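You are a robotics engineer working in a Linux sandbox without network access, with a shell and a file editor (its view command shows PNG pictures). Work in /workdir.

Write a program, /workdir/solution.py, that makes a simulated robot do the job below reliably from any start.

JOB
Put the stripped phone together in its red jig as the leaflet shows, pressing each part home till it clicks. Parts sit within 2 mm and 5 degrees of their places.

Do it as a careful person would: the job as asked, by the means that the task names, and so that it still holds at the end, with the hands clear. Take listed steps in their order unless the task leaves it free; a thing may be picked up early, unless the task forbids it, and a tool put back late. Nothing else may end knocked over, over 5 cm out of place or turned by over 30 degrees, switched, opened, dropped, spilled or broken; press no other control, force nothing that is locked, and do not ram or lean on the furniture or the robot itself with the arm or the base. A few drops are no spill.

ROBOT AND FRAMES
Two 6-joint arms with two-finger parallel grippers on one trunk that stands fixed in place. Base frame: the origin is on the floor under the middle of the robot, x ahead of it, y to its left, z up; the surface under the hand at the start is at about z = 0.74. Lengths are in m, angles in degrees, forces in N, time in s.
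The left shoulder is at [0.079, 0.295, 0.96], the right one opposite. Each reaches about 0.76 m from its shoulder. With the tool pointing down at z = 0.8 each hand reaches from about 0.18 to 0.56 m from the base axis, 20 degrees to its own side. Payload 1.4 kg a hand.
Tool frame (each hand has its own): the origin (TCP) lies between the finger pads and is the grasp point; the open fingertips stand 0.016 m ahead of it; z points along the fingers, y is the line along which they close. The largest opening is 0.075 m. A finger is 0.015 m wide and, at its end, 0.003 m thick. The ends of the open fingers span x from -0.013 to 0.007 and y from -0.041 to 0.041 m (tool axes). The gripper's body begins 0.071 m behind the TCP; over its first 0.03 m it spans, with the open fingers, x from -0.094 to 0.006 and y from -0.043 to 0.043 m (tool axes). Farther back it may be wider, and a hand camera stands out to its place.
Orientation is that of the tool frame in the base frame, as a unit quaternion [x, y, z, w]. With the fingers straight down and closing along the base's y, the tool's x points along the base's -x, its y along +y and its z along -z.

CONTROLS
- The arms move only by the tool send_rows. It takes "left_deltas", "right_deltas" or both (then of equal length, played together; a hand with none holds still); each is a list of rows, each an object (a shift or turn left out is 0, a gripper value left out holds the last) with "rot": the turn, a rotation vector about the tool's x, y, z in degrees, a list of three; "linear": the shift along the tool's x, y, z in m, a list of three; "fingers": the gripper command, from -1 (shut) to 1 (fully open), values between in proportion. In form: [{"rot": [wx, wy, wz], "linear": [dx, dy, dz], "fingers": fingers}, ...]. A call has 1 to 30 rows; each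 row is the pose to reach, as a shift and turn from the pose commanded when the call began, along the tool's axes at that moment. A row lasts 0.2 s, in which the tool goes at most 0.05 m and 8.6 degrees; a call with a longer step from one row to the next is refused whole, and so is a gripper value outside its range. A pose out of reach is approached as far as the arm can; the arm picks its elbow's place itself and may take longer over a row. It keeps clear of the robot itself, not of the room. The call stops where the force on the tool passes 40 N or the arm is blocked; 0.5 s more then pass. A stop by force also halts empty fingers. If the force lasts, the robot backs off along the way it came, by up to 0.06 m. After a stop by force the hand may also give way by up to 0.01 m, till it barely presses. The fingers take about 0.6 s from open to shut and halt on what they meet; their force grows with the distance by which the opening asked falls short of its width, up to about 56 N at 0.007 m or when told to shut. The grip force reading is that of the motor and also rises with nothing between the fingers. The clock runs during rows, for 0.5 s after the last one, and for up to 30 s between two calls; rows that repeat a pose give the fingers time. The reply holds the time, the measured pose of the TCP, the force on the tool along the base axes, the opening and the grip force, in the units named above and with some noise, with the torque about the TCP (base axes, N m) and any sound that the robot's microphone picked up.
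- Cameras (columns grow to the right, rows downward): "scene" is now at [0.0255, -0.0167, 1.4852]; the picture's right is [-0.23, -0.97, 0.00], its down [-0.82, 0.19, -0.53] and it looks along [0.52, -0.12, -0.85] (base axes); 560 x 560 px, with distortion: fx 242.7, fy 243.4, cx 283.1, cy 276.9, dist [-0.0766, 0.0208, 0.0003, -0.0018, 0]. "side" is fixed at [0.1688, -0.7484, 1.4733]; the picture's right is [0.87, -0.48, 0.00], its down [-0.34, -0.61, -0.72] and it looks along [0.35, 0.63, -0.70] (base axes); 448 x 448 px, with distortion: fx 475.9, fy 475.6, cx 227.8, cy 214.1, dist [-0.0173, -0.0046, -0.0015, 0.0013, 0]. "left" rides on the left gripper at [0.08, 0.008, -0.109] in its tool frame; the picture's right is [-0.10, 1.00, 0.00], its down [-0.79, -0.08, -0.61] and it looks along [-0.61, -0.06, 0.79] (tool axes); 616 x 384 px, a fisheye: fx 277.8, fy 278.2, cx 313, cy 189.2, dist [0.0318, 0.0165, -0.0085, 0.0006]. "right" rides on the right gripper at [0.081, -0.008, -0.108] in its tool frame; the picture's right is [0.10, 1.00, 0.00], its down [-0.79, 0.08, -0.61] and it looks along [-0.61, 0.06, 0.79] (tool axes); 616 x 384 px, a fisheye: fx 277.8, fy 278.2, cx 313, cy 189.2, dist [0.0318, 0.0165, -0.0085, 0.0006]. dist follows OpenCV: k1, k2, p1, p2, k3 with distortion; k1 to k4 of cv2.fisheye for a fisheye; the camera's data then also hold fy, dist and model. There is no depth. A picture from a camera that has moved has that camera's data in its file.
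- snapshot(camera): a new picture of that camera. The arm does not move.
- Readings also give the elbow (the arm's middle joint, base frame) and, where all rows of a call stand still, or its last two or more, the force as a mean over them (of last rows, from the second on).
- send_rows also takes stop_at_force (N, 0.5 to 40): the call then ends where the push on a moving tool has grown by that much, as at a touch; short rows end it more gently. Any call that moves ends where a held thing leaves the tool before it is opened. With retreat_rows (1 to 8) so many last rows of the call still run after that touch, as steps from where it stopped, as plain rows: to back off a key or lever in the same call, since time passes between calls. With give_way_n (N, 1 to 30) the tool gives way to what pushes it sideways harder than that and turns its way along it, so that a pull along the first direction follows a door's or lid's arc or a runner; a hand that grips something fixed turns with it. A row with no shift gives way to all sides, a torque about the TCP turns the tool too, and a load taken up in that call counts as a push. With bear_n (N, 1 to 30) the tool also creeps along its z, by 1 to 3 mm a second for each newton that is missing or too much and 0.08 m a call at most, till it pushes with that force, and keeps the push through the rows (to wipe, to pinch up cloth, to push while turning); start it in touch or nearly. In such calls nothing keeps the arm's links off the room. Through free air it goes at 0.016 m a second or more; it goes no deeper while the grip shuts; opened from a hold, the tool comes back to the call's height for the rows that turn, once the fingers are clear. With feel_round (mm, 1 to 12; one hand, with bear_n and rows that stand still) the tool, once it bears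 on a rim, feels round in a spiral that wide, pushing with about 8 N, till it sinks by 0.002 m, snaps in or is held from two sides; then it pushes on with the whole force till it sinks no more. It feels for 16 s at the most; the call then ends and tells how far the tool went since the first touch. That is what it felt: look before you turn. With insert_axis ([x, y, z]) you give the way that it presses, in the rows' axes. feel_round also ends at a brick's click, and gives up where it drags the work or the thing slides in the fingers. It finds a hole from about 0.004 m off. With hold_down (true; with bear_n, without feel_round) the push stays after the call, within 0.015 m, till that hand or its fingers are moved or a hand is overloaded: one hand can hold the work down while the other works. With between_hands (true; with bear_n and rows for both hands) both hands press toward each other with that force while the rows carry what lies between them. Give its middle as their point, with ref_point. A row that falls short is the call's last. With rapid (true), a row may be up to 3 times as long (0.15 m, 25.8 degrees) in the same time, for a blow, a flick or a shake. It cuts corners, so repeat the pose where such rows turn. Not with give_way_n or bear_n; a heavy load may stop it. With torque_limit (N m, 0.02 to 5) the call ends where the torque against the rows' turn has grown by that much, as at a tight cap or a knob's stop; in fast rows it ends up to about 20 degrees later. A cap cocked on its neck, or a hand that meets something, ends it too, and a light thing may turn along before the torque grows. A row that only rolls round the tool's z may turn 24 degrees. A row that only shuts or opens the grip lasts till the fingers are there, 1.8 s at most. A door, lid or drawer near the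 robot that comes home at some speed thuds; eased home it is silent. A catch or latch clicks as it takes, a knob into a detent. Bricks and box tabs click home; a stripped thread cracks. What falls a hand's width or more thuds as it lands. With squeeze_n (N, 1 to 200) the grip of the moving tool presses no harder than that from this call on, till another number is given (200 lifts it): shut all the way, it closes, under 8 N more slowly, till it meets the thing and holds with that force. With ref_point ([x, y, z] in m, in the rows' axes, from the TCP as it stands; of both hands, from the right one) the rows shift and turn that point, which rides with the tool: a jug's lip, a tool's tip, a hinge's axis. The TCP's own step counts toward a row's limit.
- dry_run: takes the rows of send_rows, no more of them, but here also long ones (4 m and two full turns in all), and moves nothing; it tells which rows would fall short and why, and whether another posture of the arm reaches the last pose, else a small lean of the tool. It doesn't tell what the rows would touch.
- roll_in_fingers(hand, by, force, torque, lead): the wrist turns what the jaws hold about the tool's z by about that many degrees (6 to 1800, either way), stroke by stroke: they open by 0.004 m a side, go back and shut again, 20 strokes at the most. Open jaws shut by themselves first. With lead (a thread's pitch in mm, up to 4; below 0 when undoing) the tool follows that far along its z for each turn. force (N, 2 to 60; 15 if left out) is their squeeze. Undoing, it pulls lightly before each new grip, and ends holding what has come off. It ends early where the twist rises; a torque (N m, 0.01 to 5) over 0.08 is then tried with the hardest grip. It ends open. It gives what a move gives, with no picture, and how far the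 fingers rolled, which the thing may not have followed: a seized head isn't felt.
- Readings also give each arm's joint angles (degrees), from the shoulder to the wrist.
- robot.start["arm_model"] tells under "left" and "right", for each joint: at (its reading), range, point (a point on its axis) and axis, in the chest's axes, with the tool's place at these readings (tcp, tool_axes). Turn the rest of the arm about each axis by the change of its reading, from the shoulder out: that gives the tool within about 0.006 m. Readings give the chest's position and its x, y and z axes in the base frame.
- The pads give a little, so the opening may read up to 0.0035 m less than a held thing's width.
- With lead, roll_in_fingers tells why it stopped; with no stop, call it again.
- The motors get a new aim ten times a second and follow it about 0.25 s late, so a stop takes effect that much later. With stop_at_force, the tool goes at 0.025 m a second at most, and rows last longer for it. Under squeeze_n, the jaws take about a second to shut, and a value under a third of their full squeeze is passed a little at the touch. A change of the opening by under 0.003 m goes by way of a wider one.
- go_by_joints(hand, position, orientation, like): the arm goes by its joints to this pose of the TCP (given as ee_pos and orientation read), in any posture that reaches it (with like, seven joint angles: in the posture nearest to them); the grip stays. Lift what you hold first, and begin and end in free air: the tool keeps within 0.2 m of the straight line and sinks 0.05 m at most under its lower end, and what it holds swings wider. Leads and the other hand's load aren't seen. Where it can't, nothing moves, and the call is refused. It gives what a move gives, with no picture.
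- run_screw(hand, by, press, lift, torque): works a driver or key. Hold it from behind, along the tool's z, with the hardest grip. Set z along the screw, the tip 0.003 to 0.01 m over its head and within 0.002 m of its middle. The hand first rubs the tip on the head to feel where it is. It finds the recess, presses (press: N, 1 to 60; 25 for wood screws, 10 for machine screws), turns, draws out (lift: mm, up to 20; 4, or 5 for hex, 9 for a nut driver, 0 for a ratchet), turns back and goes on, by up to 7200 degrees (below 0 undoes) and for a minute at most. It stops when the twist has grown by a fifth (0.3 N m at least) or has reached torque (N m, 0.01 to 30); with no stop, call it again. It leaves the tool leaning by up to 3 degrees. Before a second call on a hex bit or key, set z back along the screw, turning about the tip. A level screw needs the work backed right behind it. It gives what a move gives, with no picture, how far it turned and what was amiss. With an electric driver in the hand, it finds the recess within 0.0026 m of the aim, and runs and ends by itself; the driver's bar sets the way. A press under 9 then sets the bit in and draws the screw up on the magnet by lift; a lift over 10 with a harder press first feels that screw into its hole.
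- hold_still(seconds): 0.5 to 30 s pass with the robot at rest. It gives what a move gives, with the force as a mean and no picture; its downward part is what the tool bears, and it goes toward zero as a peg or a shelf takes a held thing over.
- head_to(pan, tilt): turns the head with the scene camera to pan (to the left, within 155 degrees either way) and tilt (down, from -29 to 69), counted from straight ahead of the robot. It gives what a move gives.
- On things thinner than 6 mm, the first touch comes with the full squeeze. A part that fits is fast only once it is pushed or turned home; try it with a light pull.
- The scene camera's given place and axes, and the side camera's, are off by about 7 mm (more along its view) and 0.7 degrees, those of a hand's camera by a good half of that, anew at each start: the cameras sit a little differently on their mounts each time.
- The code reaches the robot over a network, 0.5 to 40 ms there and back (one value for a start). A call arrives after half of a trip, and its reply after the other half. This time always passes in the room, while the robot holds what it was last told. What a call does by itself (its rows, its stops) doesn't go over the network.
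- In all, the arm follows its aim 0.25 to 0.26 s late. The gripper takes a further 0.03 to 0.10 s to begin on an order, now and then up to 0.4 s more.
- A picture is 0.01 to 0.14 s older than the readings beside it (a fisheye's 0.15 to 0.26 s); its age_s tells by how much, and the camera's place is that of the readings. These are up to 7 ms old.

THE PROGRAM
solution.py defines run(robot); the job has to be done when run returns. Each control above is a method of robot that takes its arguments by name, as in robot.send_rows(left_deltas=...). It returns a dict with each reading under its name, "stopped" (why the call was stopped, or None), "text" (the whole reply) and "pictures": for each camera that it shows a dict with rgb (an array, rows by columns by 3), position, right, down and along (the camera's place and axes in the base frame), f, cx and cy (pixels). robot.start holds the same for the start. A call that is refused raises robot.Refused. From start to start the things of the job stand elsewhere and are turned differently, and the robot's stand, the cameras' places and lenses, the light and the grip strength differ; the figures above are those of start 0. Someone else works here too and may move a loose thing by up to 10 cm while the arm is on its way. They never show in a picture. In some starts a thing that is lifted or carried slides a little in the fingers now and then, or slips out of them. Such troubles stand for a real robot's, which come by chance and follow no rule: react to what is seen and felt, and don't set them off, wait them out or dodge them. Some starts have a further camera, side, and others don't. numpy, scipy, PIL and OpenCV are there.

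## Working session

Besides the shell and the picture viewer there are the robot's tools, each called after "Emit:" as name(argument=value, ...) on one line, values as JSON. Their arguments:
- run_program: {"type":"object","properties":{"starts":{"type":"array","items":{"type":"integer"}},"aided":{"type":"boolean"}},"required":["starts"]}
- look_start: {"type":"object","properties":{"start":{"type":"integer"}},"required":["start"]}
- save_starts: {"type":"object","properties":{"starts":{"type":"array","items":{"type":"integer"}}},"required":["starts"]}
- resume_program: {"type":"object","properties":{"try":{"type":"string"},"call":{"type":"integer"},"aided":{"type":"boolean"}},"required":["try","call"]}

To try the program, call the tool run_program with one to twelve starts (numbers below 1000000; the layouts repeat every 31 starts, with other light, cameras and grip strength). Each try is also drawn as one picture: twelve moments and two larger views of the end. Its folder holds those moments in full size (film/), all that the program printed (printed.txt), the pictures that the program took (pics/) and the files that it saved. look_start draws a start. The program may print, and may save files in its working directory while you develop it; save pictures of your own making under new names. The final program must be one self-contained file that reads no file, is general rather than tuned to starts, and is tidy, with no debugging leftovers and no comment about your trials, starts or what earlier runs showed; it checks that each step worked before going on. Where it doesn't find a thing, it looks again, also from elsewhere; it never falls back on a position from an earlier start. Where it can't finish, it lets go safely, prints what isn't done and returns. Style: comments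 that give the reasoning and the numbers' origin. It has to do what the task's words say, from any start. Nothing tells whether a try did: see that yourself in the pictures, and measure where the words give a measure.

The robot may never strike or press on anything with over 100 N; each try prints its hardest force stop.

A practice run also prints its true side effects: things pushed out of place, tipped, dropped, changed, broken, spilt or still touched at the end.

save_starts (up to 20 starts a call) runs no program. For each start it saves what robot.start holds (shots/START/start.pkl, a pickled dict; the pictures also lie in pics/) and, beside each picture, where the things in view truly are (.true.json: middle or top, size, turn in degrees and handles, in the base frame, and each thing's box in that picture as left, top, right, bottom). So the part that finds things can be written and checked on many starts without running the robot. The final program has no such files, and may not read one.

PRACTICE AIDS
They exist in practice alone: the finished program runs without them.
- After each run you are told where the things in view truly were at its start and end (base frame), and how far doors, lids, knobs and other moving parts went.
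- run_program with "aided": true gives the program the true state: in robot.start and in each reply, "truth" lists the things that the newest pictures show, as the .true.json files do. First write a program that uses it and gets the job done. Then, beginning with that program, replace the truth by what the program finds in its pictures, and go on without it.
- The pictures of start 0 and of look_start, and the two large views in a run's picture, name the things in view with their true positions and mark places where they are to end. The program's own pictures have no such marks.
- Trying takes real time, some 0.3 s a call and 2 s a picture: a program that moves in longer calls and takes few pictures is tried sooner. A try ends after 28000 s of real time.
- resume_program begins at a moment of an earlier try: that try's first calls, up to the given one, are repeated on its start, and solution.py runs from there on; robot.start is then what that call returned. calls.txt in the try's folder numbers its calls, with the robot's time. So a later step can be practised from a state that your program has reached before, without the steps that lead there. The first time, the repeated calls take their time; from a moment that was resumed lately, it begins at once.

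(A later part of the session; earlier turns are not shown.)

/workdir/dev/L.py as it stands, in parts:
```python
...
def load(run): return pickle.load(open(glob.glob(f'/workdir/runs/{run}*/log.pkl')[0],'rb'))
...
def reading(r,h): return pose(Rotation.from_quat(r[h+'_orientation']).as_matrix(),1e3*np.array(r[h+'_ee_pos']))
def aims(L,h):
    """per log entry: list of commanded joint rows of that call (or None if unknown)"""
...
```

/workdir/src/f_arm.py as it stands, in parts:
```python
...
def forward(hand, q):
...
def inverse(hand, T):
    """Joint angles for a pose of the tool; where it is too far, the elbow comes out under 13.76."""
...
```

```bash
cd /workdir; grep -v "^\s*$" runs/018_start7/printed.txt | cut -c1-260 | head -190
```

```text
   overview jig [ 533. -135.] -88.76712328767123 0.8460979343009997
   overview small rest [529.64 143.15] -92.14285714285712 0.7193445215155507
   overview large rest [ 475.17 -402.49] -83.57142857142856 0.6853360760045152
   turns small rest [0.65 0.32 0.28 0.34]
   look 7 left ['small rest'] innov [ 1.   -0.12 -0.57]
   look 9 left ['small rest', 'jig'] innov [2.94 4.65 0.11]
   turns large rest [0.71 0.43 0.44 0.44]
   look 14 right ['large rest'] innov [-2.02  0.74  0.43]
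   turns jig [0.82 0.09 0.68 0.12]
   look 18 right ['jig'] innov [-0.87 -0.82  0.54]
   look 20 right ['jig', 'small rest'] innov [-1.72 -5.26 -3.64]
===== macro camera 20 62.7 0
   stage macro camera [453.78  74.96 753.  ] -94.8291648275681 Grip(90, 20, 0)
   relay left Grip(90, 0, 0)
   look 23 left ['small rest'] innov [ 0.66 -0.65 -0.78]
   locate macro camera 0.59 [ 0.   -0.    5.62]
      fit [0.12 0.14 0.69] 13.0 TRUTH abs [460.  77.] yaw -94.0 tilt 0 z [13. 18.]
   pick miss [-0.3   0.1  -1.17  0.01 -0.02 -0.07] [-2.3  1.5  0.8]
   pick miss [-0.42 -0.1  -0.77  0.01 -0.02  0.05] [-0.3 -0.5  0.3]
   closed 7.8 35.7 [ 0.29 -0.02  0.32  0.01 -0.02  0.05]
   spot [370. -50.] -180.0 79.69255280601703 Grip(180, 0, 0)
   stage macro camera [369.93 -49.79 740.  ] 179.81713139520645 Grip(180, 0, 0)
   look 32 right [] innov [0. 0. 0.]
   locate macro camera 0.66 [ 6.   0.5 -0. ]
      fit [5.92 0.55 0.09] 0.0 TRUTH abs [377. -47.] yaw -179.0 tilt 0 z [0. 5.]
   pick miss [-1.62  0.22 -0.17  0.04 -0.06 -0.04] [0.8 0.7 5.1]
   pick miss [-1.23  0.52 -0.16 -0.07  0.05 -0.15] [1.7 0.1 5.6]
   closed 7.9 18.3 [-2.25  1.73  0.48 -0.19 -0.07 -0.15]
   look 38 right ['jig'] innov [ 2.28 -2.22 -1.54]
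   held search 0.309065839375088 [ 0.5  0.  -3. ]
   in hand [-0.21  0.01  0.06 -0.    0.    0.03] [0.25 0.11 0.35 0.2  0.32 0.5 ] 8.0
      miss [ 1.26  3.44  6.29  0.4  -0.06 -0.2 ] [0.  0.4 0.5] TRUTH [0.5 3.7 0. ] tilt 1 z [17. 22.]
      miss [-1.23  0.69  4.95  0.25 -0.07 -0.03] [ 0.4 -0.1  0.7] 
      miss [ 0.77 -1.81  1.59 -0.25 -0.22 -0.02] [-1.3 -1.   1.1] 
      miss [-0.05  0.93  4.06  0.08 -0.06 -0.03] [ 0.9 -1.  -0.3] 
      miss [ 0.03 -0.76  1.74 -0.17 -0.15  0.06] [1.4 1.  1.3] 
      miss [ 0.09 -0.3   3.08 -0.08 -0.39 -0.02] [ 0.1 -0.6  0.1] TRUTH [-0.5  0.7  0. ] tilt 1 z [14. 18.]
   look 44 right ['jig'] innov [ 0.21 -0.05 -0.09]
   held search 0.3086984656395644 [ 0.5  0.  -3. ]
   in hand [ 0.94  0.15  0.05 -0.02 -0.06 -0.02] [0.23 0.12 0.36 0.2  0.32 0.49] 8.0
      miss [ 1.    0.19  2.99 -0.15 -0.4  -0.13] [ 0.1 -0.6  0.1] TRUTH [-0.5  0.7  0. ] tilt 1 z [14. 18.]
      miss [-0.52 -0.24  4.9   0.1   0.34 -0.15] [ 0.7 -0.8  0.6] 
   look 46 right ['jig'] innov [ 0.18 -0.08  0.08]
   held search 0.30415769718465485 [ 0.5  0.  -3. ]
   in hand [-0.18 -0.05  0.07 -0.    0.01 -0.01] [0.26 0.12 0.36 0.2  0.32 0.5 ] 8.0
      miss [-1.75 -0.16  5.    0.1   0.37 -0.  ] [ 0.7 -0.8  0.6] TRUTH [-1.5 -0.3  0. ] tilt 1 z [16. 20.]
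      miss [-0.    0.34  5.13  0.   -0.03  0.17] [0.8 0.6 1.1] 
   look 48 right ['jig'] innov [-0.16 -0.2  -0.15]
   held search 0.3065922616879684 [ 0.5  0.  -3. ]
   in hand [ 1.02  0.08  0.06 -0.02 -0.05 -0.04] [0.24 0.13 0.36 0.2  0.32 0.49] 8.0
      miss [ 1.22  0.41  4.98 -0.08 -0.12  0.1 ] [0.8 0.6 1.1] TRUTH [-0.5  0.7  0. ] tilt 1 z [15. 20.]
      miss [ 0.15  0.9   5.2   0.    0.12 -0.07] [0.9 0.2 0.7] 
      miss [-0.04  0.72  4.31  0.17  0.12 -0.07] [0.8 0.2 1.6] 
      miss [ 0.88 -0.98  3.52 -0.24 -0.13 -0.06] [-2.6 -0.8  1.1] 
      miss [ 0.36 -0.86  3.39 -0.16 -0.05 -0.06] [-2.  -1.3  0.3] 
      miss [-0.03  0.12  4.52  0.17  0.12  0.1 ] [0.9 0.8 0.7] 
   look 54 right ['jig'] innov [-0.08 -0.21 -0.12]
   held search 0.32132702754687154 [ 0.  -0.5 -3. ]
   in hand [ 0.06 -0.06  0.08  0.    0.01 -0.01] [0.26 0.13 0.36 0.2  0.32 0.5 ] 8.0
      miss [-0.98  0.03  4.43  0.12  0.17  0.11] [0.9 0.8 0.7] TRUTH [-1.5 -0.3  0. ] tilt 1 z [15. 20.]
   opened [-0.11 -0.43  4.63  0.04  0.25  0.11]
   look 57 right ['jig'] innov [-0.62 -0.83  0.3 ]
   locate macro camera 0.57 [ 2.  -0.5 -0. ]
      fit [ 1.93 -0.66  1.21] 12.0 TRUTH [-0.5 -0.3  0. ] tilt 0 z [12. 16.]
   lies [ 0.06 -0.06  1.39]
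   [59 send_rows] ['heard: snap']
   touch [-0.8   0.26  1.97 -0.01 -0.11 -0.09] [2.  1.4 4.1]
   look 62 right ['jig'] innov [-0.15  0.12  0.05]
   HOME? ['snap'] TRUTH [-0.5 -0.3  0. ] tilt 0 z [10. 15.]
===== main camera 62 157.1 1
   stage main camera [458.83 133.   753.  ] -94.74355953174015 Grip(180, 32, 0)
   relay left Grip(90, 0, 0)
   look 65 left ['small rest'] innov [ 0.16 -0.01 -0.04]
   locate main camera 0.76 [0. 0. 0.]
      fit [ 0.03  0.26 -0.53] 13.0 TRUTH abs [464. 139.] yaw -94.0 tilt 0 z [13. 18.]
   pick miss [-0.76  0.3  -1.16  0.1  -0.3   0.09] [ 0.8 -0.7  0.5]
   pick miss [-0.12  0.77  0.7  -0.1   0.06 -0.01] [-1.8  0.2  0.4]
   closed 11.2 20.6 [-0.08 -0.03  0.51 -0.11 -0.06 -0.01]
   spot [370. -50.] -180.0 79.68297988638447 Grip(180, 0, 0)
   stage main camera [369.29 -51.4  740.  ] 179.96284659708672 Grip(180, 0, 0)
   look 74 right [] innov [0. 0. 0.]
   locate main camera 0.7 [ 4.5  2.5 -0. ]
      fit [ 4.42  2.58 -1.59] 0.0 TRUTH abs [379. -48.] yaw -179.0 tilt 0 z [0. 5.]
   pick miss [-0.77  0.76 -0.15 -0.04 -0.03  0.03] [ 0.1 -0.5  4.2]
   closed 11.0 23.1 [-1.06  2.55 -0.08 -0.15 -0.15  0.03]
   look 79 right ['jig'] innov [ 1.51 -1.73  0.28]
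   held search 0.45456621110198153 [ 0.  -0.5 -3. ]
   in hand [-0.34 -0.2  -0.01  0.03 -0.01  0.03] [0.26 0.08 0.37 0.2  0.36 0.49] 11.0
      miss [ 0.59  1.63  6.84  0.34 -0.2   0.04] [-3.6 -1.6  1.4] TRUTH [ 1.2  0.8 -1. ] tilt 0 z [16. 21.]
      miss [ 0.94 -0.14  4.51 -0.15 -0.2  -0.12] [-0.9 -1.   1.2] 
      miss [-0.45  0.6   3.18  0.18  0.13 -0.13] [3.3 1.9 1.5] 
      miss [-0.06 -0.97  2.57 -0.15 -0.03  0.03] [-5.3 -3.7  1.7] 
      miss [-0.16 -0.81  2.93  0.18 -0.03  0.03] [-2.9 -2.2  0.6] 
      miss [-0.07 -0.72  4.14  0.02 -0.03 -0.05] [-3.5 -2.8  0. ] TRUTH [ 0.2 -1.2 -1. ] tilt 0 z [13. 18.]
      miss [ 0.99 -3.13  3.6  -0.48 -0.36  0.04] [-2.5 -1.4 -0.2] 
      miss [ 0.13 -0.57  3.07 -0.15 -0.04 -0.13] [-1.3 -1.8  0.3] 
   look 87 right ['jig'] innov [-0.61 -0.16 -1.26]
   held search 0.4490601115967987 [0. 0. 0.]
   in hand [-0.28 -0.02  0.02  0.01  0.01 -0.  ] [0.25 0.08 0.37 0.2  0.36 0.49] 11.0
      miss [ 0.33 -1.    1.83 -0.37  0.   -0.3 ] [-1.3 -1.8  0.3] TRUTH [ 0.2 -1.2  0. ] tilt 1 z [12. 17.]
      miss [-0.69  0.65  4.62  0.12  0.17  0.02] [2.3 1.6 0.4] 
      miss [ 0.38 -0.49  5.3  -0.05  0.01  0.02] [-1.  -0.5 -0.3] 
   look 90 right ['jig'] innov [ 0.   -0.31 -0.06]
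   held search 0.47364570366566155 [ 0.  -0.5 -3. ]
   in hand [-0.33 -0.12 -0.    0.02  0.02 -0.06] [0.26 0.08 0.37 0.2  0.36 0.49] 11.0
      miss [ 0.52 -0.52  5.22 -0.06 -0.   -0.08] [-1.  -0.5 -0.3] TRUTH [ 0.2 -0.2  0. ] tilt 0 z [15. 20.]
   opened [ 0.68 -0.11  5.4   0.02  0.08 -0.08]
   look 93 right ['jig'] innov [-0.37 -0.32 -0.18]
   locate main camera 0.66 [-0.5  -0.    4.33]
      fit [-0.32  0.09 -0.43] 12.0 TRUTH [-0.8 -0.2  0. ] tilt 0 z [12. 17.]
   lies [ 0.09 -0.37 -0.51]
   [95 send_rows] ['heard: snap']
   touch [-0.2   0.84  1.82  0.16  0.2   0.1 ] [-1.7 -1.7  2.2]
   look 98 right ['jig'] innov [-0.1  -0.16  0.07]
   HOME? ['snap'] TRUTH [-0.8 -0.2  0. ] tilt 0 z [10. 15.]
===== main board 98 242.6 2
   stage main board [517.4  189.26 753.  ] -95.09766358599224 None
   relay left Grip(0, 0, 0)
   look 101 left ['small rest'] innov [-0.03 -0.44 -0.39]
   locate main board 0.7 [-0.   -0.   -2.05]
      fit [ 0.19  0.02 -0.34] 13.0 TRUTH abs [523. 197.] yaw -94.0 tilt 0 z [13. 16.]
   pick miss [-0.9   0.48 -0.69 -0.25 -0.28 -0.19] [-0.4  0.5  0.7]
   closed 33.300000000000004 16.2 [-1.14 -0.19 -0.8  -0.08 -0.13 -0.02]
   spot [370. -50.] -90.0 79.67614970411597 Grip(90, 8, 0)
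   stage main board [370.06 -50.02 740.  ] -90.10264483935909 Grip(90, 8, 0)
   look 108 right [] innov [0. 0. 0.]
   locate main board 0.7 [ 3.08 -4.31 -0.  ]
      fit [ 3.39 -3.44 -0.69] 0.0 TRUTH abs [380. -47.] yaw -89.0 tilt 0 z [0. 3.]
   pick miss [ 0.53  0.6  -0.28 -0.21  0.06 -0.05] [-1.9 -2.1  4.3]
   closed 35.2 16.3 [ 0.09  2.12  0.06 -0.41  0.05  0.2 ]
   look 112 right ['jig'] innov [ 0.87 -2.59  0.13]
   held search 0.6381776748224389 [ 0.   -1.23  1.5 ]
   in hand [ 0.05 -1.26  0.46  0.5  -0.06  0.38] [0.05 0.31 0.38 0.35 0.19 0.22] 35.2
      miss [ 4.21 -3.    9.53  0.2  -0.35  0.16] [-1.6 -0.8  1.2] TRUTH [ 4.2 -1.9  0. ] tilt 0 z [19. 22.]
      miss [-0.08  0.71  6.64  0.23  0.25 -0.03] [-0.2 -0.1  0.9] 
      miss [-0.43  0.41  4.95 -0.11  0.14 -0.02] [0.3 0.2 1.8] 
   look 115 right ['jig'] innov [-0.93 -0.   -0.27]
   held search 0.6168034457365107 [ 0.   -1.23  1.5 ]
   in hand [-0.02 -1.62  0.49  2.62 -0.09  0.18] [0.05 0.27 0.36 0.35 0.19 0.21] 35.2
      miss [ 0.73 -1.54  4.73  1.83 -0.07 -0.18] [0.3 0.2 1.8] TRUTH [ 0.2 -0.9  0. ] tilt 1 z [14. 18.]
   [116 send_rows] ['stops so far: 1, the hardest at 40 N', 'stopped in row 14 (right hand): the force on the tool passed its limit at 40 N (the readings are from after the stop); the commanded pose is now the measured one']
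Trying again: the right arm stopped: stopped in row 14 (right hand): the force on the tool passed its limit at 40 N (the readings are from after the stop); the commanded pose is now the measured one
   [117 send_rows] ['stops so far: 2, the hardest at 40 N', 'stopped in row 3 (right hand): the force on the tool passed its limit at 40 N (the readings are from after the stop); the commanded pose is now the measured one']
Trying again: the right arm stopped: stopped in row 3 (right hand): the force on the tool passed its limit at 40 N (the readings are from after the stop); the commanded pose is now the measured one
   [118 send_rows] ['right hand out of reach, approached as far as the arm can: row 5 (row 5: joint 4 at its end (1 is at the shoulder); short by 0.024 m and 7.0 degrees)', 'stops so far: 2, the hardest at 40 N']
Trying again: the right arm stopped: out of reach
   [119 send_rows] ['right hand out of reach, approached as far as the arm can: row 1 (row 1: joint 4 at its end (1 is at the shoulder); short by 0.015 m and 6.0 degrees)', 'stops so far: 2, the hardest at 40 N']
Trying again: the right arm stopped: out of reach
   [120 send_rows] ['right hand out of reach, approached as far as the arm can: row 1 (row 1: joint 4 at its end (1 is at the shoulder); short by 0.01 m and 3.0 degrees)', 'stops so far: 3, the hardest at 40 N', 'stopped in row 2 (right hand): the force on the
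Trying again: the right arm stopped: stopped in row 2 (right hand): the force on the tool passed its limit at 40 N (the readings are from after the stop); the commanded pose is now the measured one
   [121 send_rows] ['stops so far: 4, the hardest at 232 N', 'stopped in row 3 (right hand): the force on the tool passed its limit at 232 N (the readings are from after the stop); the commanded pose is now the measured one']
Trying again: the right arm stopped: stopped in row 3 (right hand): the force on the tool passed its limit at 232 N (the readings are from after the stop); the commanded pose is now the measured one
   [122 send_rows] ['right hand out of reach, approached as far as the arm can: row 1 (row 1: joint 4 at its end (1 is at the shoulder); short by 0.01 m and 4.0 degrees)', 'stops so far: 4, the hardest at 232 N']
Trying again: the right arm stopped: out of reach
   [123 send_rows] ['right hand out of reach, approached as far as the arm can: row 1 (row 1: joint 4 at its end (1 is at the shoulder); short by 0.017 m and 6.0 degrees)', 'stops so far: 5, the hardest at 232 N', 'stopped in row 1 (right hand): the force on t
Trying again: the right arm stopped: stopped in row 1 (right hand): the force on the tool passed its limit at 65 N (the readings are from after the stop); the commanded pose is now the measured one
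   [124 send_rows] ['stops so far: 5, the hardest at 232 N']
   [125 go_by_joints] ['stops so far: 5, the hardest at 232 N']
   spot [ 370. -150.] -90.0 80.53158358143114 Grip(90, 8, 0)
   [126 send_rows] ['stops so far: 5, the hardest at 232 N']
   [127 send_rows] ['stops so far: 5, the hardest at 232 N']
   [128 send_rows] ['stops so far: 5, the hardest at 232 N']
   stage main board [ 373.72 -148.62  740.  ] -90.14476311100466 Grip(90, 8, 0)
   [129 send_rows] ['stops so far: 5, the hardest at 232 N']
   look 130 right [] innov [0. 0. 0.]
   locate main board 0.71 [-0.62  1.85 -0.  ]
      fit [-0.31  3.02 -1.2 ] 0.0 TRUTH abs [ 389. -141.] yaw -90.0 tilt 0 z [0. 3.]
   [131 send_rows] ['stops so far: 5, the hardest at 232 N']
   pick miss [-0.36  0.54  0.45  0.19  0.12 -0.23] [ 0.8 -0.6  4. ]
   [132 send_rows] ['stops so far: 5, the hardest at 232 N']
   closed 35.5 16.3 [-0.67  1.08  0.77 -0.    0.1   0.25]
   [133 send_rows] ['stops so far: 5, the hardest at 232 N']
   look 134 right ['jig'] innov [-0.32 -1.98 -0.54]
   held search 0.6023521397357289 [ 0.62  1.23 -1.5 ]
   in hand [ 0.01  0.21  0.34  0.76 -0.09 -0.06] [0.05 0.31 0.39 0.36 0.19 0.21] 35.0
      miss [ 3.6  -2.86  1.95 -0.25 -0.78 -0.23] [3.8 0.9 2. ] TRUTH [ 3.2 -1.9  0. ] tilt 1 z [11. 15.]
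   [135 send_rows] ['stops so far: 5, the hardest at 232 N']
      miss [-0.21  0.7   3.48 -0.11 -0.19  0.03] [-1.4 -1.1  1. ] 
   [136 send_rows] ['stops so far: 5, the hardest at 232 N']
      miss [-0.04 -0.31  1.94 -0.12 -0.09  0.14] [-2.4 -0.5  0.1] 
   look 137 right ['jig'] innov [-0.5  -0.06  0.29]
   held search 0.6226287732347854 [-0.   -0.62  1.5 ]
   in hand [-0.04  0.22  0.22  0.94 -0.2  -0.02] [0.05 0.3  0.38 0.34 0.19 0.2 ] 35.0
      miss [ 0.4  -0.99  2.11 -0.02 -0.3   0.15] [-2.4 -0.5  0.1] TRUTH [ 0.2 -0.9  0. ] tilt 1 z [12. 15.]
   [138 send_rows] ['stops so far: 5, the hardest at 232 N']
      miss [ 0.44 -1.74  4.28 -0.25  0.06  0.16] [-5.1 -3.   0. ] 
   [139 send_rows] ['stops so far: 5, the hardest at 232 N']
      miss [ 0.5  -0.42  5.07 -0.13 -0.04 -0.18] [1.8 0.2 0.2] 
   [140 send_rows] ['stops so far: 5, the hardest at 232 N']
      miss [ 0.82 -1.24  6.61 -0.25 -0.04 -0.07] [-2.8 -0.6 -0.1] 
```

View /workdir/runs/018_start7/film.png

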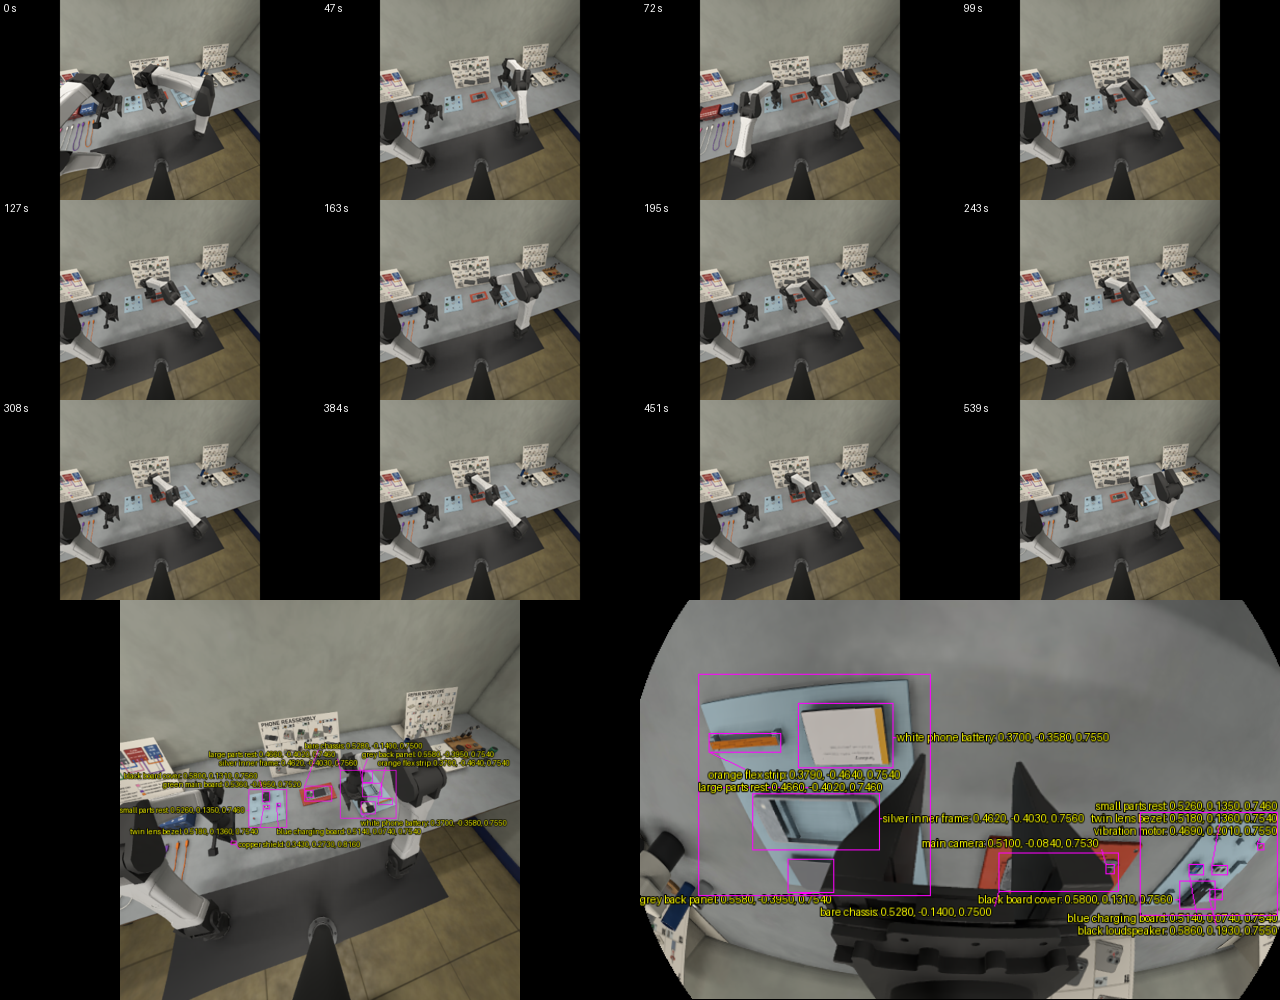

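```bash
cd /workdir; cat > /tmp/q.py <<'EOF'
exec(open('/workdir/dev/L.py').read())
L=load('018_start7'); A=aims(L,'right')
for i in range(111,126):
    t,r,c=L[i]
    q=inverse('right',reading(r,'right'))
    print(i,c[0],'q',q,'z',reading(r,'right')[:3,3],r['right_force'],r['right_joint angles'])
    if c[0]=='send_rows':
        for q in A[i][1]: print('      ',q,forward('right',q)[:3,3])
        if not A[i][1]: 
            for x in c[1]['right_deltas']: print('      lin',np.array(x['linear'])*1e3,np.array(x['rot']))
EOF
python3 /tmp/q.py | cut -c1-220
```

```text
111 send_rows q [21.83 69.87 40.25 59.89  1.18 24.72] z [538.  -92.4 779. ] [-1.6, -0.8, 1.2] [21.8, 69.8, 0.0, 40.4, 59.8, 91.1, 24.8]
       [37.22 43.36 94.67 33.66  3.12 39.57] [375.91 -36.31 765.95]
       [37.15 41.27 93.7  35.82  2.82 39.54] [378.84 -33.6  783.93]
       [37.08 39.17 92.74 37.98  2.51 39.52] [381.1  -31.41 802.08]
       [36.9  39.5  92.12 38.26  2.47 39.34] [383.31 -31.36 802.24]
       [36.38 40.48 90.29 39.08  2.37 38.8 ] [389.82 -31.32 802.7 ]
       [35.54 42.05 87.32 40.41  2.2  37.92] [400.26 -31.57 803.45]
       [34.41 44.13 83.35 42.19  1.97 36.75] [414.05 -32.5  804.46]
       [33.05 46.63 78.55 44.35  1.7  35.33] [430.36 -34.55 805.68]
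       [31.51 49.41 73.14 46.78  1.39 33.74] [448.24 -38.04 807.07]
       [29.87 52.36 67.33 49.39  1.06 32.02] [466.64 -43.14 808.55]
       [28.18 55.34 61.4  52.05  0.72 30.27] [484.53 -49.75 810.07]
       [26.54 58.23 55.6  54.66  0.39 28.56] [501.02 -57.53 811.55]
       [25.   60.91 50.18 57.1   0.08 26.96] [515.43 -65.9  812.92]
       [23.64 63.25 45.38 59.25 -0.19 25.55] [527.32 -74.16 814.14]
       [22.51 65.18 41.42 61.03 -0.42 24.38] [536.51 -81.56 815.14]
       [21.67 66.62 38.45 62.37 -0.58 23.5 ] [542.98 -87.4  815.88]
       [21.15 67.5  36.62 63.19 -0.69 22.96] [546.8  -91.14 816.34]
       [20.97 67.8  36.   63.47 -0.72 22.78] [548.06 -92.43 816.5 ]
       [20.97 67.8  36.   63.47 -0.72 22.78] [548.06 -92.43 816.5 ]
       [21.39 69.62 37.68 62.21  0.26 23.76] [541.17 -93.27 792.7 ]
       [21.53 69.88 38.14 61.69  0.56 24.04] [540.37 -92.98 788.28]
       [21.66 70.14 38.61 61.18  0.86 24.32] [539.53 -92.72 783.86]
       [21.8  70.41 39.07 60.66  1.17 24.61] [538.65 -92.47 779.45]
       [21.94 70.67 39.54 60.14  1.47 24.89] [537.73 -92.25 775.05]
       [22.07 70.93 40.01 59.63  1.78 25.18] [536.77 -92.05 770.66]
       [22.07 70.93 40.01 59.63  1.78 25.18] [536.77 -92.05 770.66]
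112 snapshot q [21.83 69.87 40.25 59.89  1.18 24.72] z [538.  -92.4 779. ] [-1.6, -0.8, 1.2] [21.8, 69.8, 0.0, 40.4, 59.8, 91.1, 24.8]
113 send_rows q [21.88 71.99 36.66 61.13  0.68 25.04] z [541.7 -88.6 776.3] [-0.2, -0.1, 0.9] [21.9, 72.2, 0.0, 36.3, 61.4, 90.7, 25.1]
       [22.07 70.93 40.01 59.63  1.78 25.18] [536.77 -92.05 770.66]
       [21.83 70.76 37.96 61.07  1.05 24.65] [540.58 -91.05 781.27]
       [21.34 70.46 33.87 63.97 -0.4  23.59] [547.1  -89.59 802.45]
       [21.09 70.32 31.82 65.42 -1.12 23.07] [549.82 -89.13 813.01]
       [21.09 70.32 31.82 65.42 -1.12 23.07] [549.82 -89.13 813.01]
       [21.51 72.14 33.5  64.16 -0.14 24.05] [543.01 -89.92 789.11]
       [21.65 72.39 33.98 63.63  0.16 24.33] [542.23 -89.62 784.67]
       [21.78 72.65 34.47 63.11  0.47 24.61] [541.41 -89.33 780.23]
       [21.92 72.9  34.95 62.58  0.77 24.9 ] [540.55 -89.06 775.81]
       [22.06 73.15 35.43 62.06  1.07 25.18] [539.65 -88.81 771.39]
       [22.19 73.41 35.91 61.53  1.38 25.47] [538.7  -88.59 766.97]
       [22.19 73.41 35.91 61.53  1.38 25.47] [538.7  -88.59 766.97]
114 send_rows q [21.91 72.91 35.23 62.    0.65 25.07] z [541.5 -88.3 774.5] [0.3, 0.2, 1.8] [21.9, 73.0, 0.0, 35.1, 62.0, 90.6, 25.0]
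       [21.1  70.39 31.71 65.51 -1.1  23.07] [549.7  -89.13 812.84]
       [21.1  70.39 31.71 65.51 -1.1  23.07] [549.7  -89.13 812.84]
       [21.52 72.21 33.39 64.25 -0.12 24.05] [542.89 -89.93 788.95]
       [21.66 72.47 33.87 63.72  0.19 24.34] [542.11 -89.62 784.51]
       [21.8  72.72 34.35 63.2   0.49 24.62] [541.29 -89.33 780.07]
       [21.93 72.97 34.84 62.67  0.79 24.9 ] [540.43 -89.06 775.65]
       [22.07 73.23 35.32 62.15  1.1  25.19] [539.53 -88.82 771.23]
       [22.21 73.48 35.8  61.62  1.4  25.47] [538.59 -88.59 766.81]
       [22.21 73.48 35.8  61.62  1.4  25.47] [538.59 -88.59 766.81]
115 snapshot q [21.91 72.91 35.23 62.    0.65 25.07] z [541.5 -88.3 774.5] [0.3, 0.2, 1.8] [21.9, 73.0, 0.0, 35.1, 62.0, 90.6, 25.0]
116 send_rows q [21.35 76.43 28.54 71.11 -1.34 24.03] z [522.5 -95.8 774.6] [6.1, 1.4, -2.4] [21.4, 76.5, 0.0, 28.4, 71.2, 88.7, 24.0]
       [22.21 73.48 35.8  61.62  1.4  25.47] [538.59 -88.59 766.81]
       [22.13 73.88 34.48 62.47  1.23 25.33] [539.75 -88.42 769.08]
       [21.93 75.02 30.79 64.83  0.77 24.95] [542.63 -88.09 775.41]
       [21.63 76.65 25.46 68.25  0.09 24.39] [545.81 -88.05 784.55]
       [21.31 78.46 19.54 72.04 -0.66 23.78] [548.   -88.57 794.66]
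       [21.01 80.08 14.21 75.46 -1.34 23.22] [548.78 -89.52 803.76]
       [20.81 78.02 17.   74.51 -1.8  22.84] [548.67 -90.43 810.05]
       [20.74 77.13 18.31 74.01 -1.97 22.7 ] [548.49 -90.8  812.29]
       [20.74 77.13 18.31 74.01 -1.97 22.7 ] [548.49 -90.8  812.29]
       [21.16 80.59 16.63 74.47 -0.99 23.68] [543.   -91.06 788.59]
       [21.29 81.65 15.46 74.79 -0.69 23.97] [542.66 -90.55 784.19]
       [21.43 82.71 14.29 75.11 -0.39 24.25] [542.24 -90.08 779.79]
       [21.57 83.14 14.4  74.77 -0.08 24.54] [541.74 -89.65 775.38]
       [21.71 83.06 15.57 73.9   0.22 24.82] [541.16 -89.25 770.96]
       [21.85 82.97 16.74 73.02  0.52 25.1 ] [540.49 -88.89 766.55]
       [21.85 82.97 16.74 73.02  0.52 25.1 ] [540.49 -88.89 766.55]
117 send_rows q [21.28 78.19 25.95 74.01 -1.47 23.82] z [516.2 -98.7 771.4] [-1.2, -0.5, 2.2] [21.3, 78.2, 0.0, 26.0, 74.0, 88.5, 23.8]
      lin [19.21 -8.99  6.26] [2.22 4.91 0.14]
      lin [ 38.24 -17.83  10.49] [4.43 9.81 0.28]
      lin [ 56.9  -26.44  12.73] [ 6.64 14.72  0.42]
118 send_rows q [20.72 80.08 24.1  75.7  -3.3  23.94] z [ 511.  -100.1  764.5] [0.2, -0.5, 17.5] [20.7, 79.9, 0.0, 24.5, 75.5, 86.7, 24.0]
      lin [ 23.11 -10.73  14.72] [2.6  5.86 0.17]
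      lin [ 46.22 -21.45  29.44] [ 5.2  11.71  0.34]
      lin [ 69.33 -32.18  44.16] [ 7.79 17.57  0.51]
      lin [ 91.53 -42.25  50.76] [10.39 23.43  0.68]
      lin [113.73 -52.33  57.35] [12.98 29.29  0.84]
      lin [135.93 -62.4   63.95] [15.58 35.14  1.01]
      lin [154.98 -70.88  63.84] [18.17 41.    1.17]
      lin [174.04 -79.36  63.74] [20.76 46.87  1.33]
      lin [193.1  -87.84  63.63] [23.35 52.73  1.49]
119 send_rows q [20.66 78.51 28.49 76.72 -3.56 25.13] z [ 494.5 -105.2  762.6] [5.8, 1.0, 14.3] [20.7, 78.6, 0.0, 28.3, 76.8, 86.5, 25.1]
      lin [ 23.36 -10.67   5.29] [3.28 7.32 0.46]
      lin [ 46.72 -21.33  10.57] [ 6.55 14.64  0.93]
      lin [ 70.08 -32.    15.86] [ 9.83 21.97  1.39]
      lin [ 93.44 -42.67  21.15] [13.1  29.29  1.85]
      lin [116.8  -53.34  26.44] [16.38 36.61  2.32]
      lin [140.16 -64.    31.72] [19.66 43.93  2.78]
      lin [163.52 -74.67  37.01] [22.93 51.26  3.24]
      lin [186.88 -85.34  42.3 ] [26.21 58.58  3.71]
      lin [210.25 -96.01  47.58] [29.49 65.9   4.17]
      lin [ 233.61 -106.67   52.87] [32.76 73.22  4.63]
      lin [ 256.97 -117.34   58.16] [36.04 80.55  5.1 ]
      lin [ 280.33 -128.01   63.45] [39.31 87.87  5.56]
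      lin [ 281.41 -128.6    65.68] [42.62 95.18  6.01]
      lin [ 282.5  -129.19   67.91] [ 45.92 102.49   6.46]
      lin [ 283.59 -129.79   70.14] [ 49.22 109.8    6.91]
      lin [ 284.67 -130.38   72.37] [ 52.53 117.11   7.36]
      lin [ 285.76 -130.97   74.61] [ 55.83 124.42   7.81]
      lin [ 286.84 -131.57   76.84] [ 59.14 131.73   8.26]
      lin [ 287.93 -132.16   79.07] [ 62.45 139.04   8.71]
      lin [ 289.02 -132.75   81.3 ] [ 65.76 146.35   9.15]
      lin [ 290.1  -133.34   83.54] [ 69.07 153.66   9.6 ]
      lin [ 291.19 -133.94   85.77] [ 72.39 160.96  10.04]
      lin [ 292.28 -134.53   88.  ] [ -71.76 -159.51   -9.94]
      lin [ 293.36 -135.12   90.23] [ -68.5  -152.18   -9.47]
      lin [ 312.06 -144.77  109.86] [ -65.21 -144.86   -9.  ]
      lin [ 330.75 -154.42  129.49] [ -61.93 -137.54   -8.52]
      lin [ 349.44 -164.06  149.12] [ -58.64 -130.23   -8.05]
      lin [ 368.13 -173.71  168.76] [ -55.36 -122.91   -7.57]
      lin [ 386.83 -183.35  188.39] [ -52.07 -115.59   -7.1 ]
      lin [ 405.52 -193.    208.02] [ -48.79 -108.27   -6.63]
120 send_rows q [20.39 77.3  30.06 76.57 -4.   24.85] z [ 493.  -107.   766.9] [-6.3, -2.7, 0.6] [20.4, 77.1, 0.0, 30.5, 76.3, 86.0, 24.8]
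      lin [ 20.63 -10.27   5.31] [2.61 5.52 0.39]
      lin [ 40.94 -20.2    8.04] [ 5.22 11.03  0.79]
      lin [ 60.68 -29.68   8.26] [ 7.83 16.55  1.18]
121 send_rows q [20.19 91.39 13.75 90.26 -4.24 22.85] z [ 456.9 -122.8  728.2] [-30.6, -12.0, 18.1] [20.1, 89.6, 0.0, 17.5, 88.3, 85.7, 22.9]
      lin [ 9.51 -4.22 -4.68] [1.14 2.43 0.2 ]
      lin [19.08 -8.42 -9.86] [2.28 4.86 0.4 ]
      lin [ 28.67 -12.58 -15.55] [3.43 7.29 0.59]
122 send_rows q [20.22 85.15 21.95 84.05 -4.31 23.02] z [ 471.1 -117.   741.4] [-24.3, -9.3, 16.7] [20.2, 84.9, 0.0, 22.4, 83.8, 85.7, 23.0]
      lin [20.04 -9.13  9.3 ] [2.87 6.78 0.55]
      lin [ 40.08 -18.27  18.59] [ 5.74 13.55  1.1 ]
      lin [ 60.12 -27.4   27.89] [ 8.61 20.33  1.65]
      lin [ 80.15 -36.53  37.19] [11.49 27.1   2.21]
      lin [100.19 -45.67  46.49] [14.36 33.88  2.76]
      lin [120.23 -54.8   55.78] [17.23 40.65  3.31]
      lin [140.27 -63.93  65.08] [20.1  47.43  3.86]
      lin [160.31 -73.06  74.38] [22.97 54.2   4.41]
      lin [180.35 -82.2   83.68] [25.84 60.98  4.96]
      lin [185.21 -84.    81.19] [28.74 67.75  5.52]
      lin [190.07 -85.8   78.7 ] [31.63 74.51  6.07]
      lin [194.93 -87.61  76.22] [34.53 81.28  6.63]
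      lin [199.79 -89.41  73.73] [37.42 88.04  7.18]
      lin [204.65 -91.21  71.25] [40.32 94.81  7.74]
      lin [209.51 -93.01  68.76] [ 43.21 101.57   8.29]
      lin [214.37 -94.82  66.28] [ 46.11 108.34   8.85]
      lin [219.23 -96.62  63.79] [ 49.01 115.1    9.4 ]
      lin [224.09 -98.42  61.3 ] [ 51.91 121.86   9.96]
      lin [220.15 -97.7   73.67] [ 54.82 128.62  10.51]
      lin [216.22 -96.99  86.03] [ 57.73 135.38  11.06]
      lin [212.29 -96.27  98.4 ] [ 60.65 142.13  11.62]
      lin [208.35 -95.55 110.76] [ 63.57 148.89  12.17]
      lin [204.42 -94.83 123.12] [ 66.49 155.65  12.72]
      lin [200.49 -94.11 135.49] [ 69.41 162.4   13.28]
      lin [196.55 -93.39 147.85] [ -68.81 -160.92  -13.16]
      lin [192.62 -92.67 160.22] [ -65.95 -154.14  -12.6 ]
      lin [188.69 -91.95 172.58] [ -63.08 -147.37  -12.05]
      lin [202.24 -99.86 198.63] [ -60.21 -140.59  -11.49]
      lin [ 215.78 -107.77  224.68] [ -57.33 -133.82  -10.93]
      lin [ 229.33 -115.68  250.73] [ -54.46 -127.05  -10.37]
123 send_rows q [20.16 77.36 31.03 75.91 -4.41 22.98] z [ 491.6 -109.7  762.6] [-22.7, -10.0, 8.8] [20.2, 77.4, 0.0, 31.0, 75.9, 85.6, 23.0]
      lin [19.2  -8.62  6.16] [3.01 7.03 0.58]
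      lin [ 38.4  -17.23  12.33] [ 6.02 14.05  1.16]
      lin [ 57.59 -25.85  18.49] [ 9.02 21.08  1.74]
      lin [ 76.79 -34.47  24.65] [12.03 28.1   2.32]
      lin [ 95.99 -43.08  30.82] [15.04 35.13  2.9 ]
      lin [115.19 -51.7   36.98] [18.05 42.16  3.48]
      lin [134.39 -60.32  43.14] [21.05 49.18  4.06]
      lin [153.59 -68.94  49.31] [24.06 56.21  4.64]
      lin [172.78 -77.55  55.47] [27.07 63.24  5.22]
      lin [191.98 -86.17  61.63] [30.08 70.26  5.81]
      lin [211.18 -94.79  67.8 ] [33.09 77.29  6.39]
      lin [ 230.38 -103.4    73.96] [36.09 84.31  6.97]
      lin [ 229.36 -103.24   77.83] [39.13 91.33  7.54]
      lin [ 228.34 -103.08   81.7 ] [42.16 98.34  8.12]
      lin [ 227.32 -102.91   85.58] [ 45.2  105.36   8.7 ]
      lin [ 226.31 -102.75   89.45] [ 48.23 112.37   9.28]
      lin [ 225.29 -102.59   93.32] [ 51.27 119.39   9.85]
      lin [ 224.27 -102.43   97.19] [ 54.31 126.4   10.43]
      lin [ 223.25 -102.26  101.06] [ 57.35 133.41  11.01]
      lin [ 222.24 -102.1   104.93] [ 60.39 140.42  11.59]
      lin [ 221.22 -101.94  108.81] [ 63.43 147.44  12.16]
      lin [ 220.2  -101.77  112.68] [ 66.48 154.45  12.74]
      lin [ 219.18 -101.61  116.55] [ 69.52 161.46  13.31]
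      lin [ 218.16 -101.45  120.42] [ -69.45 -161.22  -13.29]
      lin [ 231.92 -109.34  144.29] [ -66.45 -154.19  -12.7 ]
      lin [ 245.68 -117.22  168.16] [ -63.44 -147.16  -12.11]
      lin [ 259.44 -125.11  192.03] [ -60.43 -140.14  -11.52]
      lin [ 273.19 -133.    215.9 ] [ -57.42 -133.11  -10.93]
      lin [ 286.95 -140.89  239.77] [ -54.41 -126.09  -10.35]
      lin [ 300.71 -148.78  263.64] [ -51.4  -119.07   -9.76]
124 send_rows q [20.22 76.13 25.55 73.5  -4.39 22.93] z [526.4 -96.4 791.4] [-6.1, -3.1, -1.2] [20.2, 76.2, 0.0, 25.5, 73.5, 85.6, 22.9]
      lin [ 7.61 -2.64 -9.  ] [0.79 1.83 0.16]
      lin [ 15.45  -5.35 -18.29] [1.58 3.65 0.33]
      lin [ 23.51  -8.13 -27.83] [2.37 5.48 0.49]
125 go_by_joints q [20.24 77.27 26.59 73.8  -4.37 22.85] z [517.9 -99.5 777.8] [-16.1, -4.8, -0.7] [20.2, 76.9, 0.0, 27.3, 73.3, 85.6, 22.9]
```

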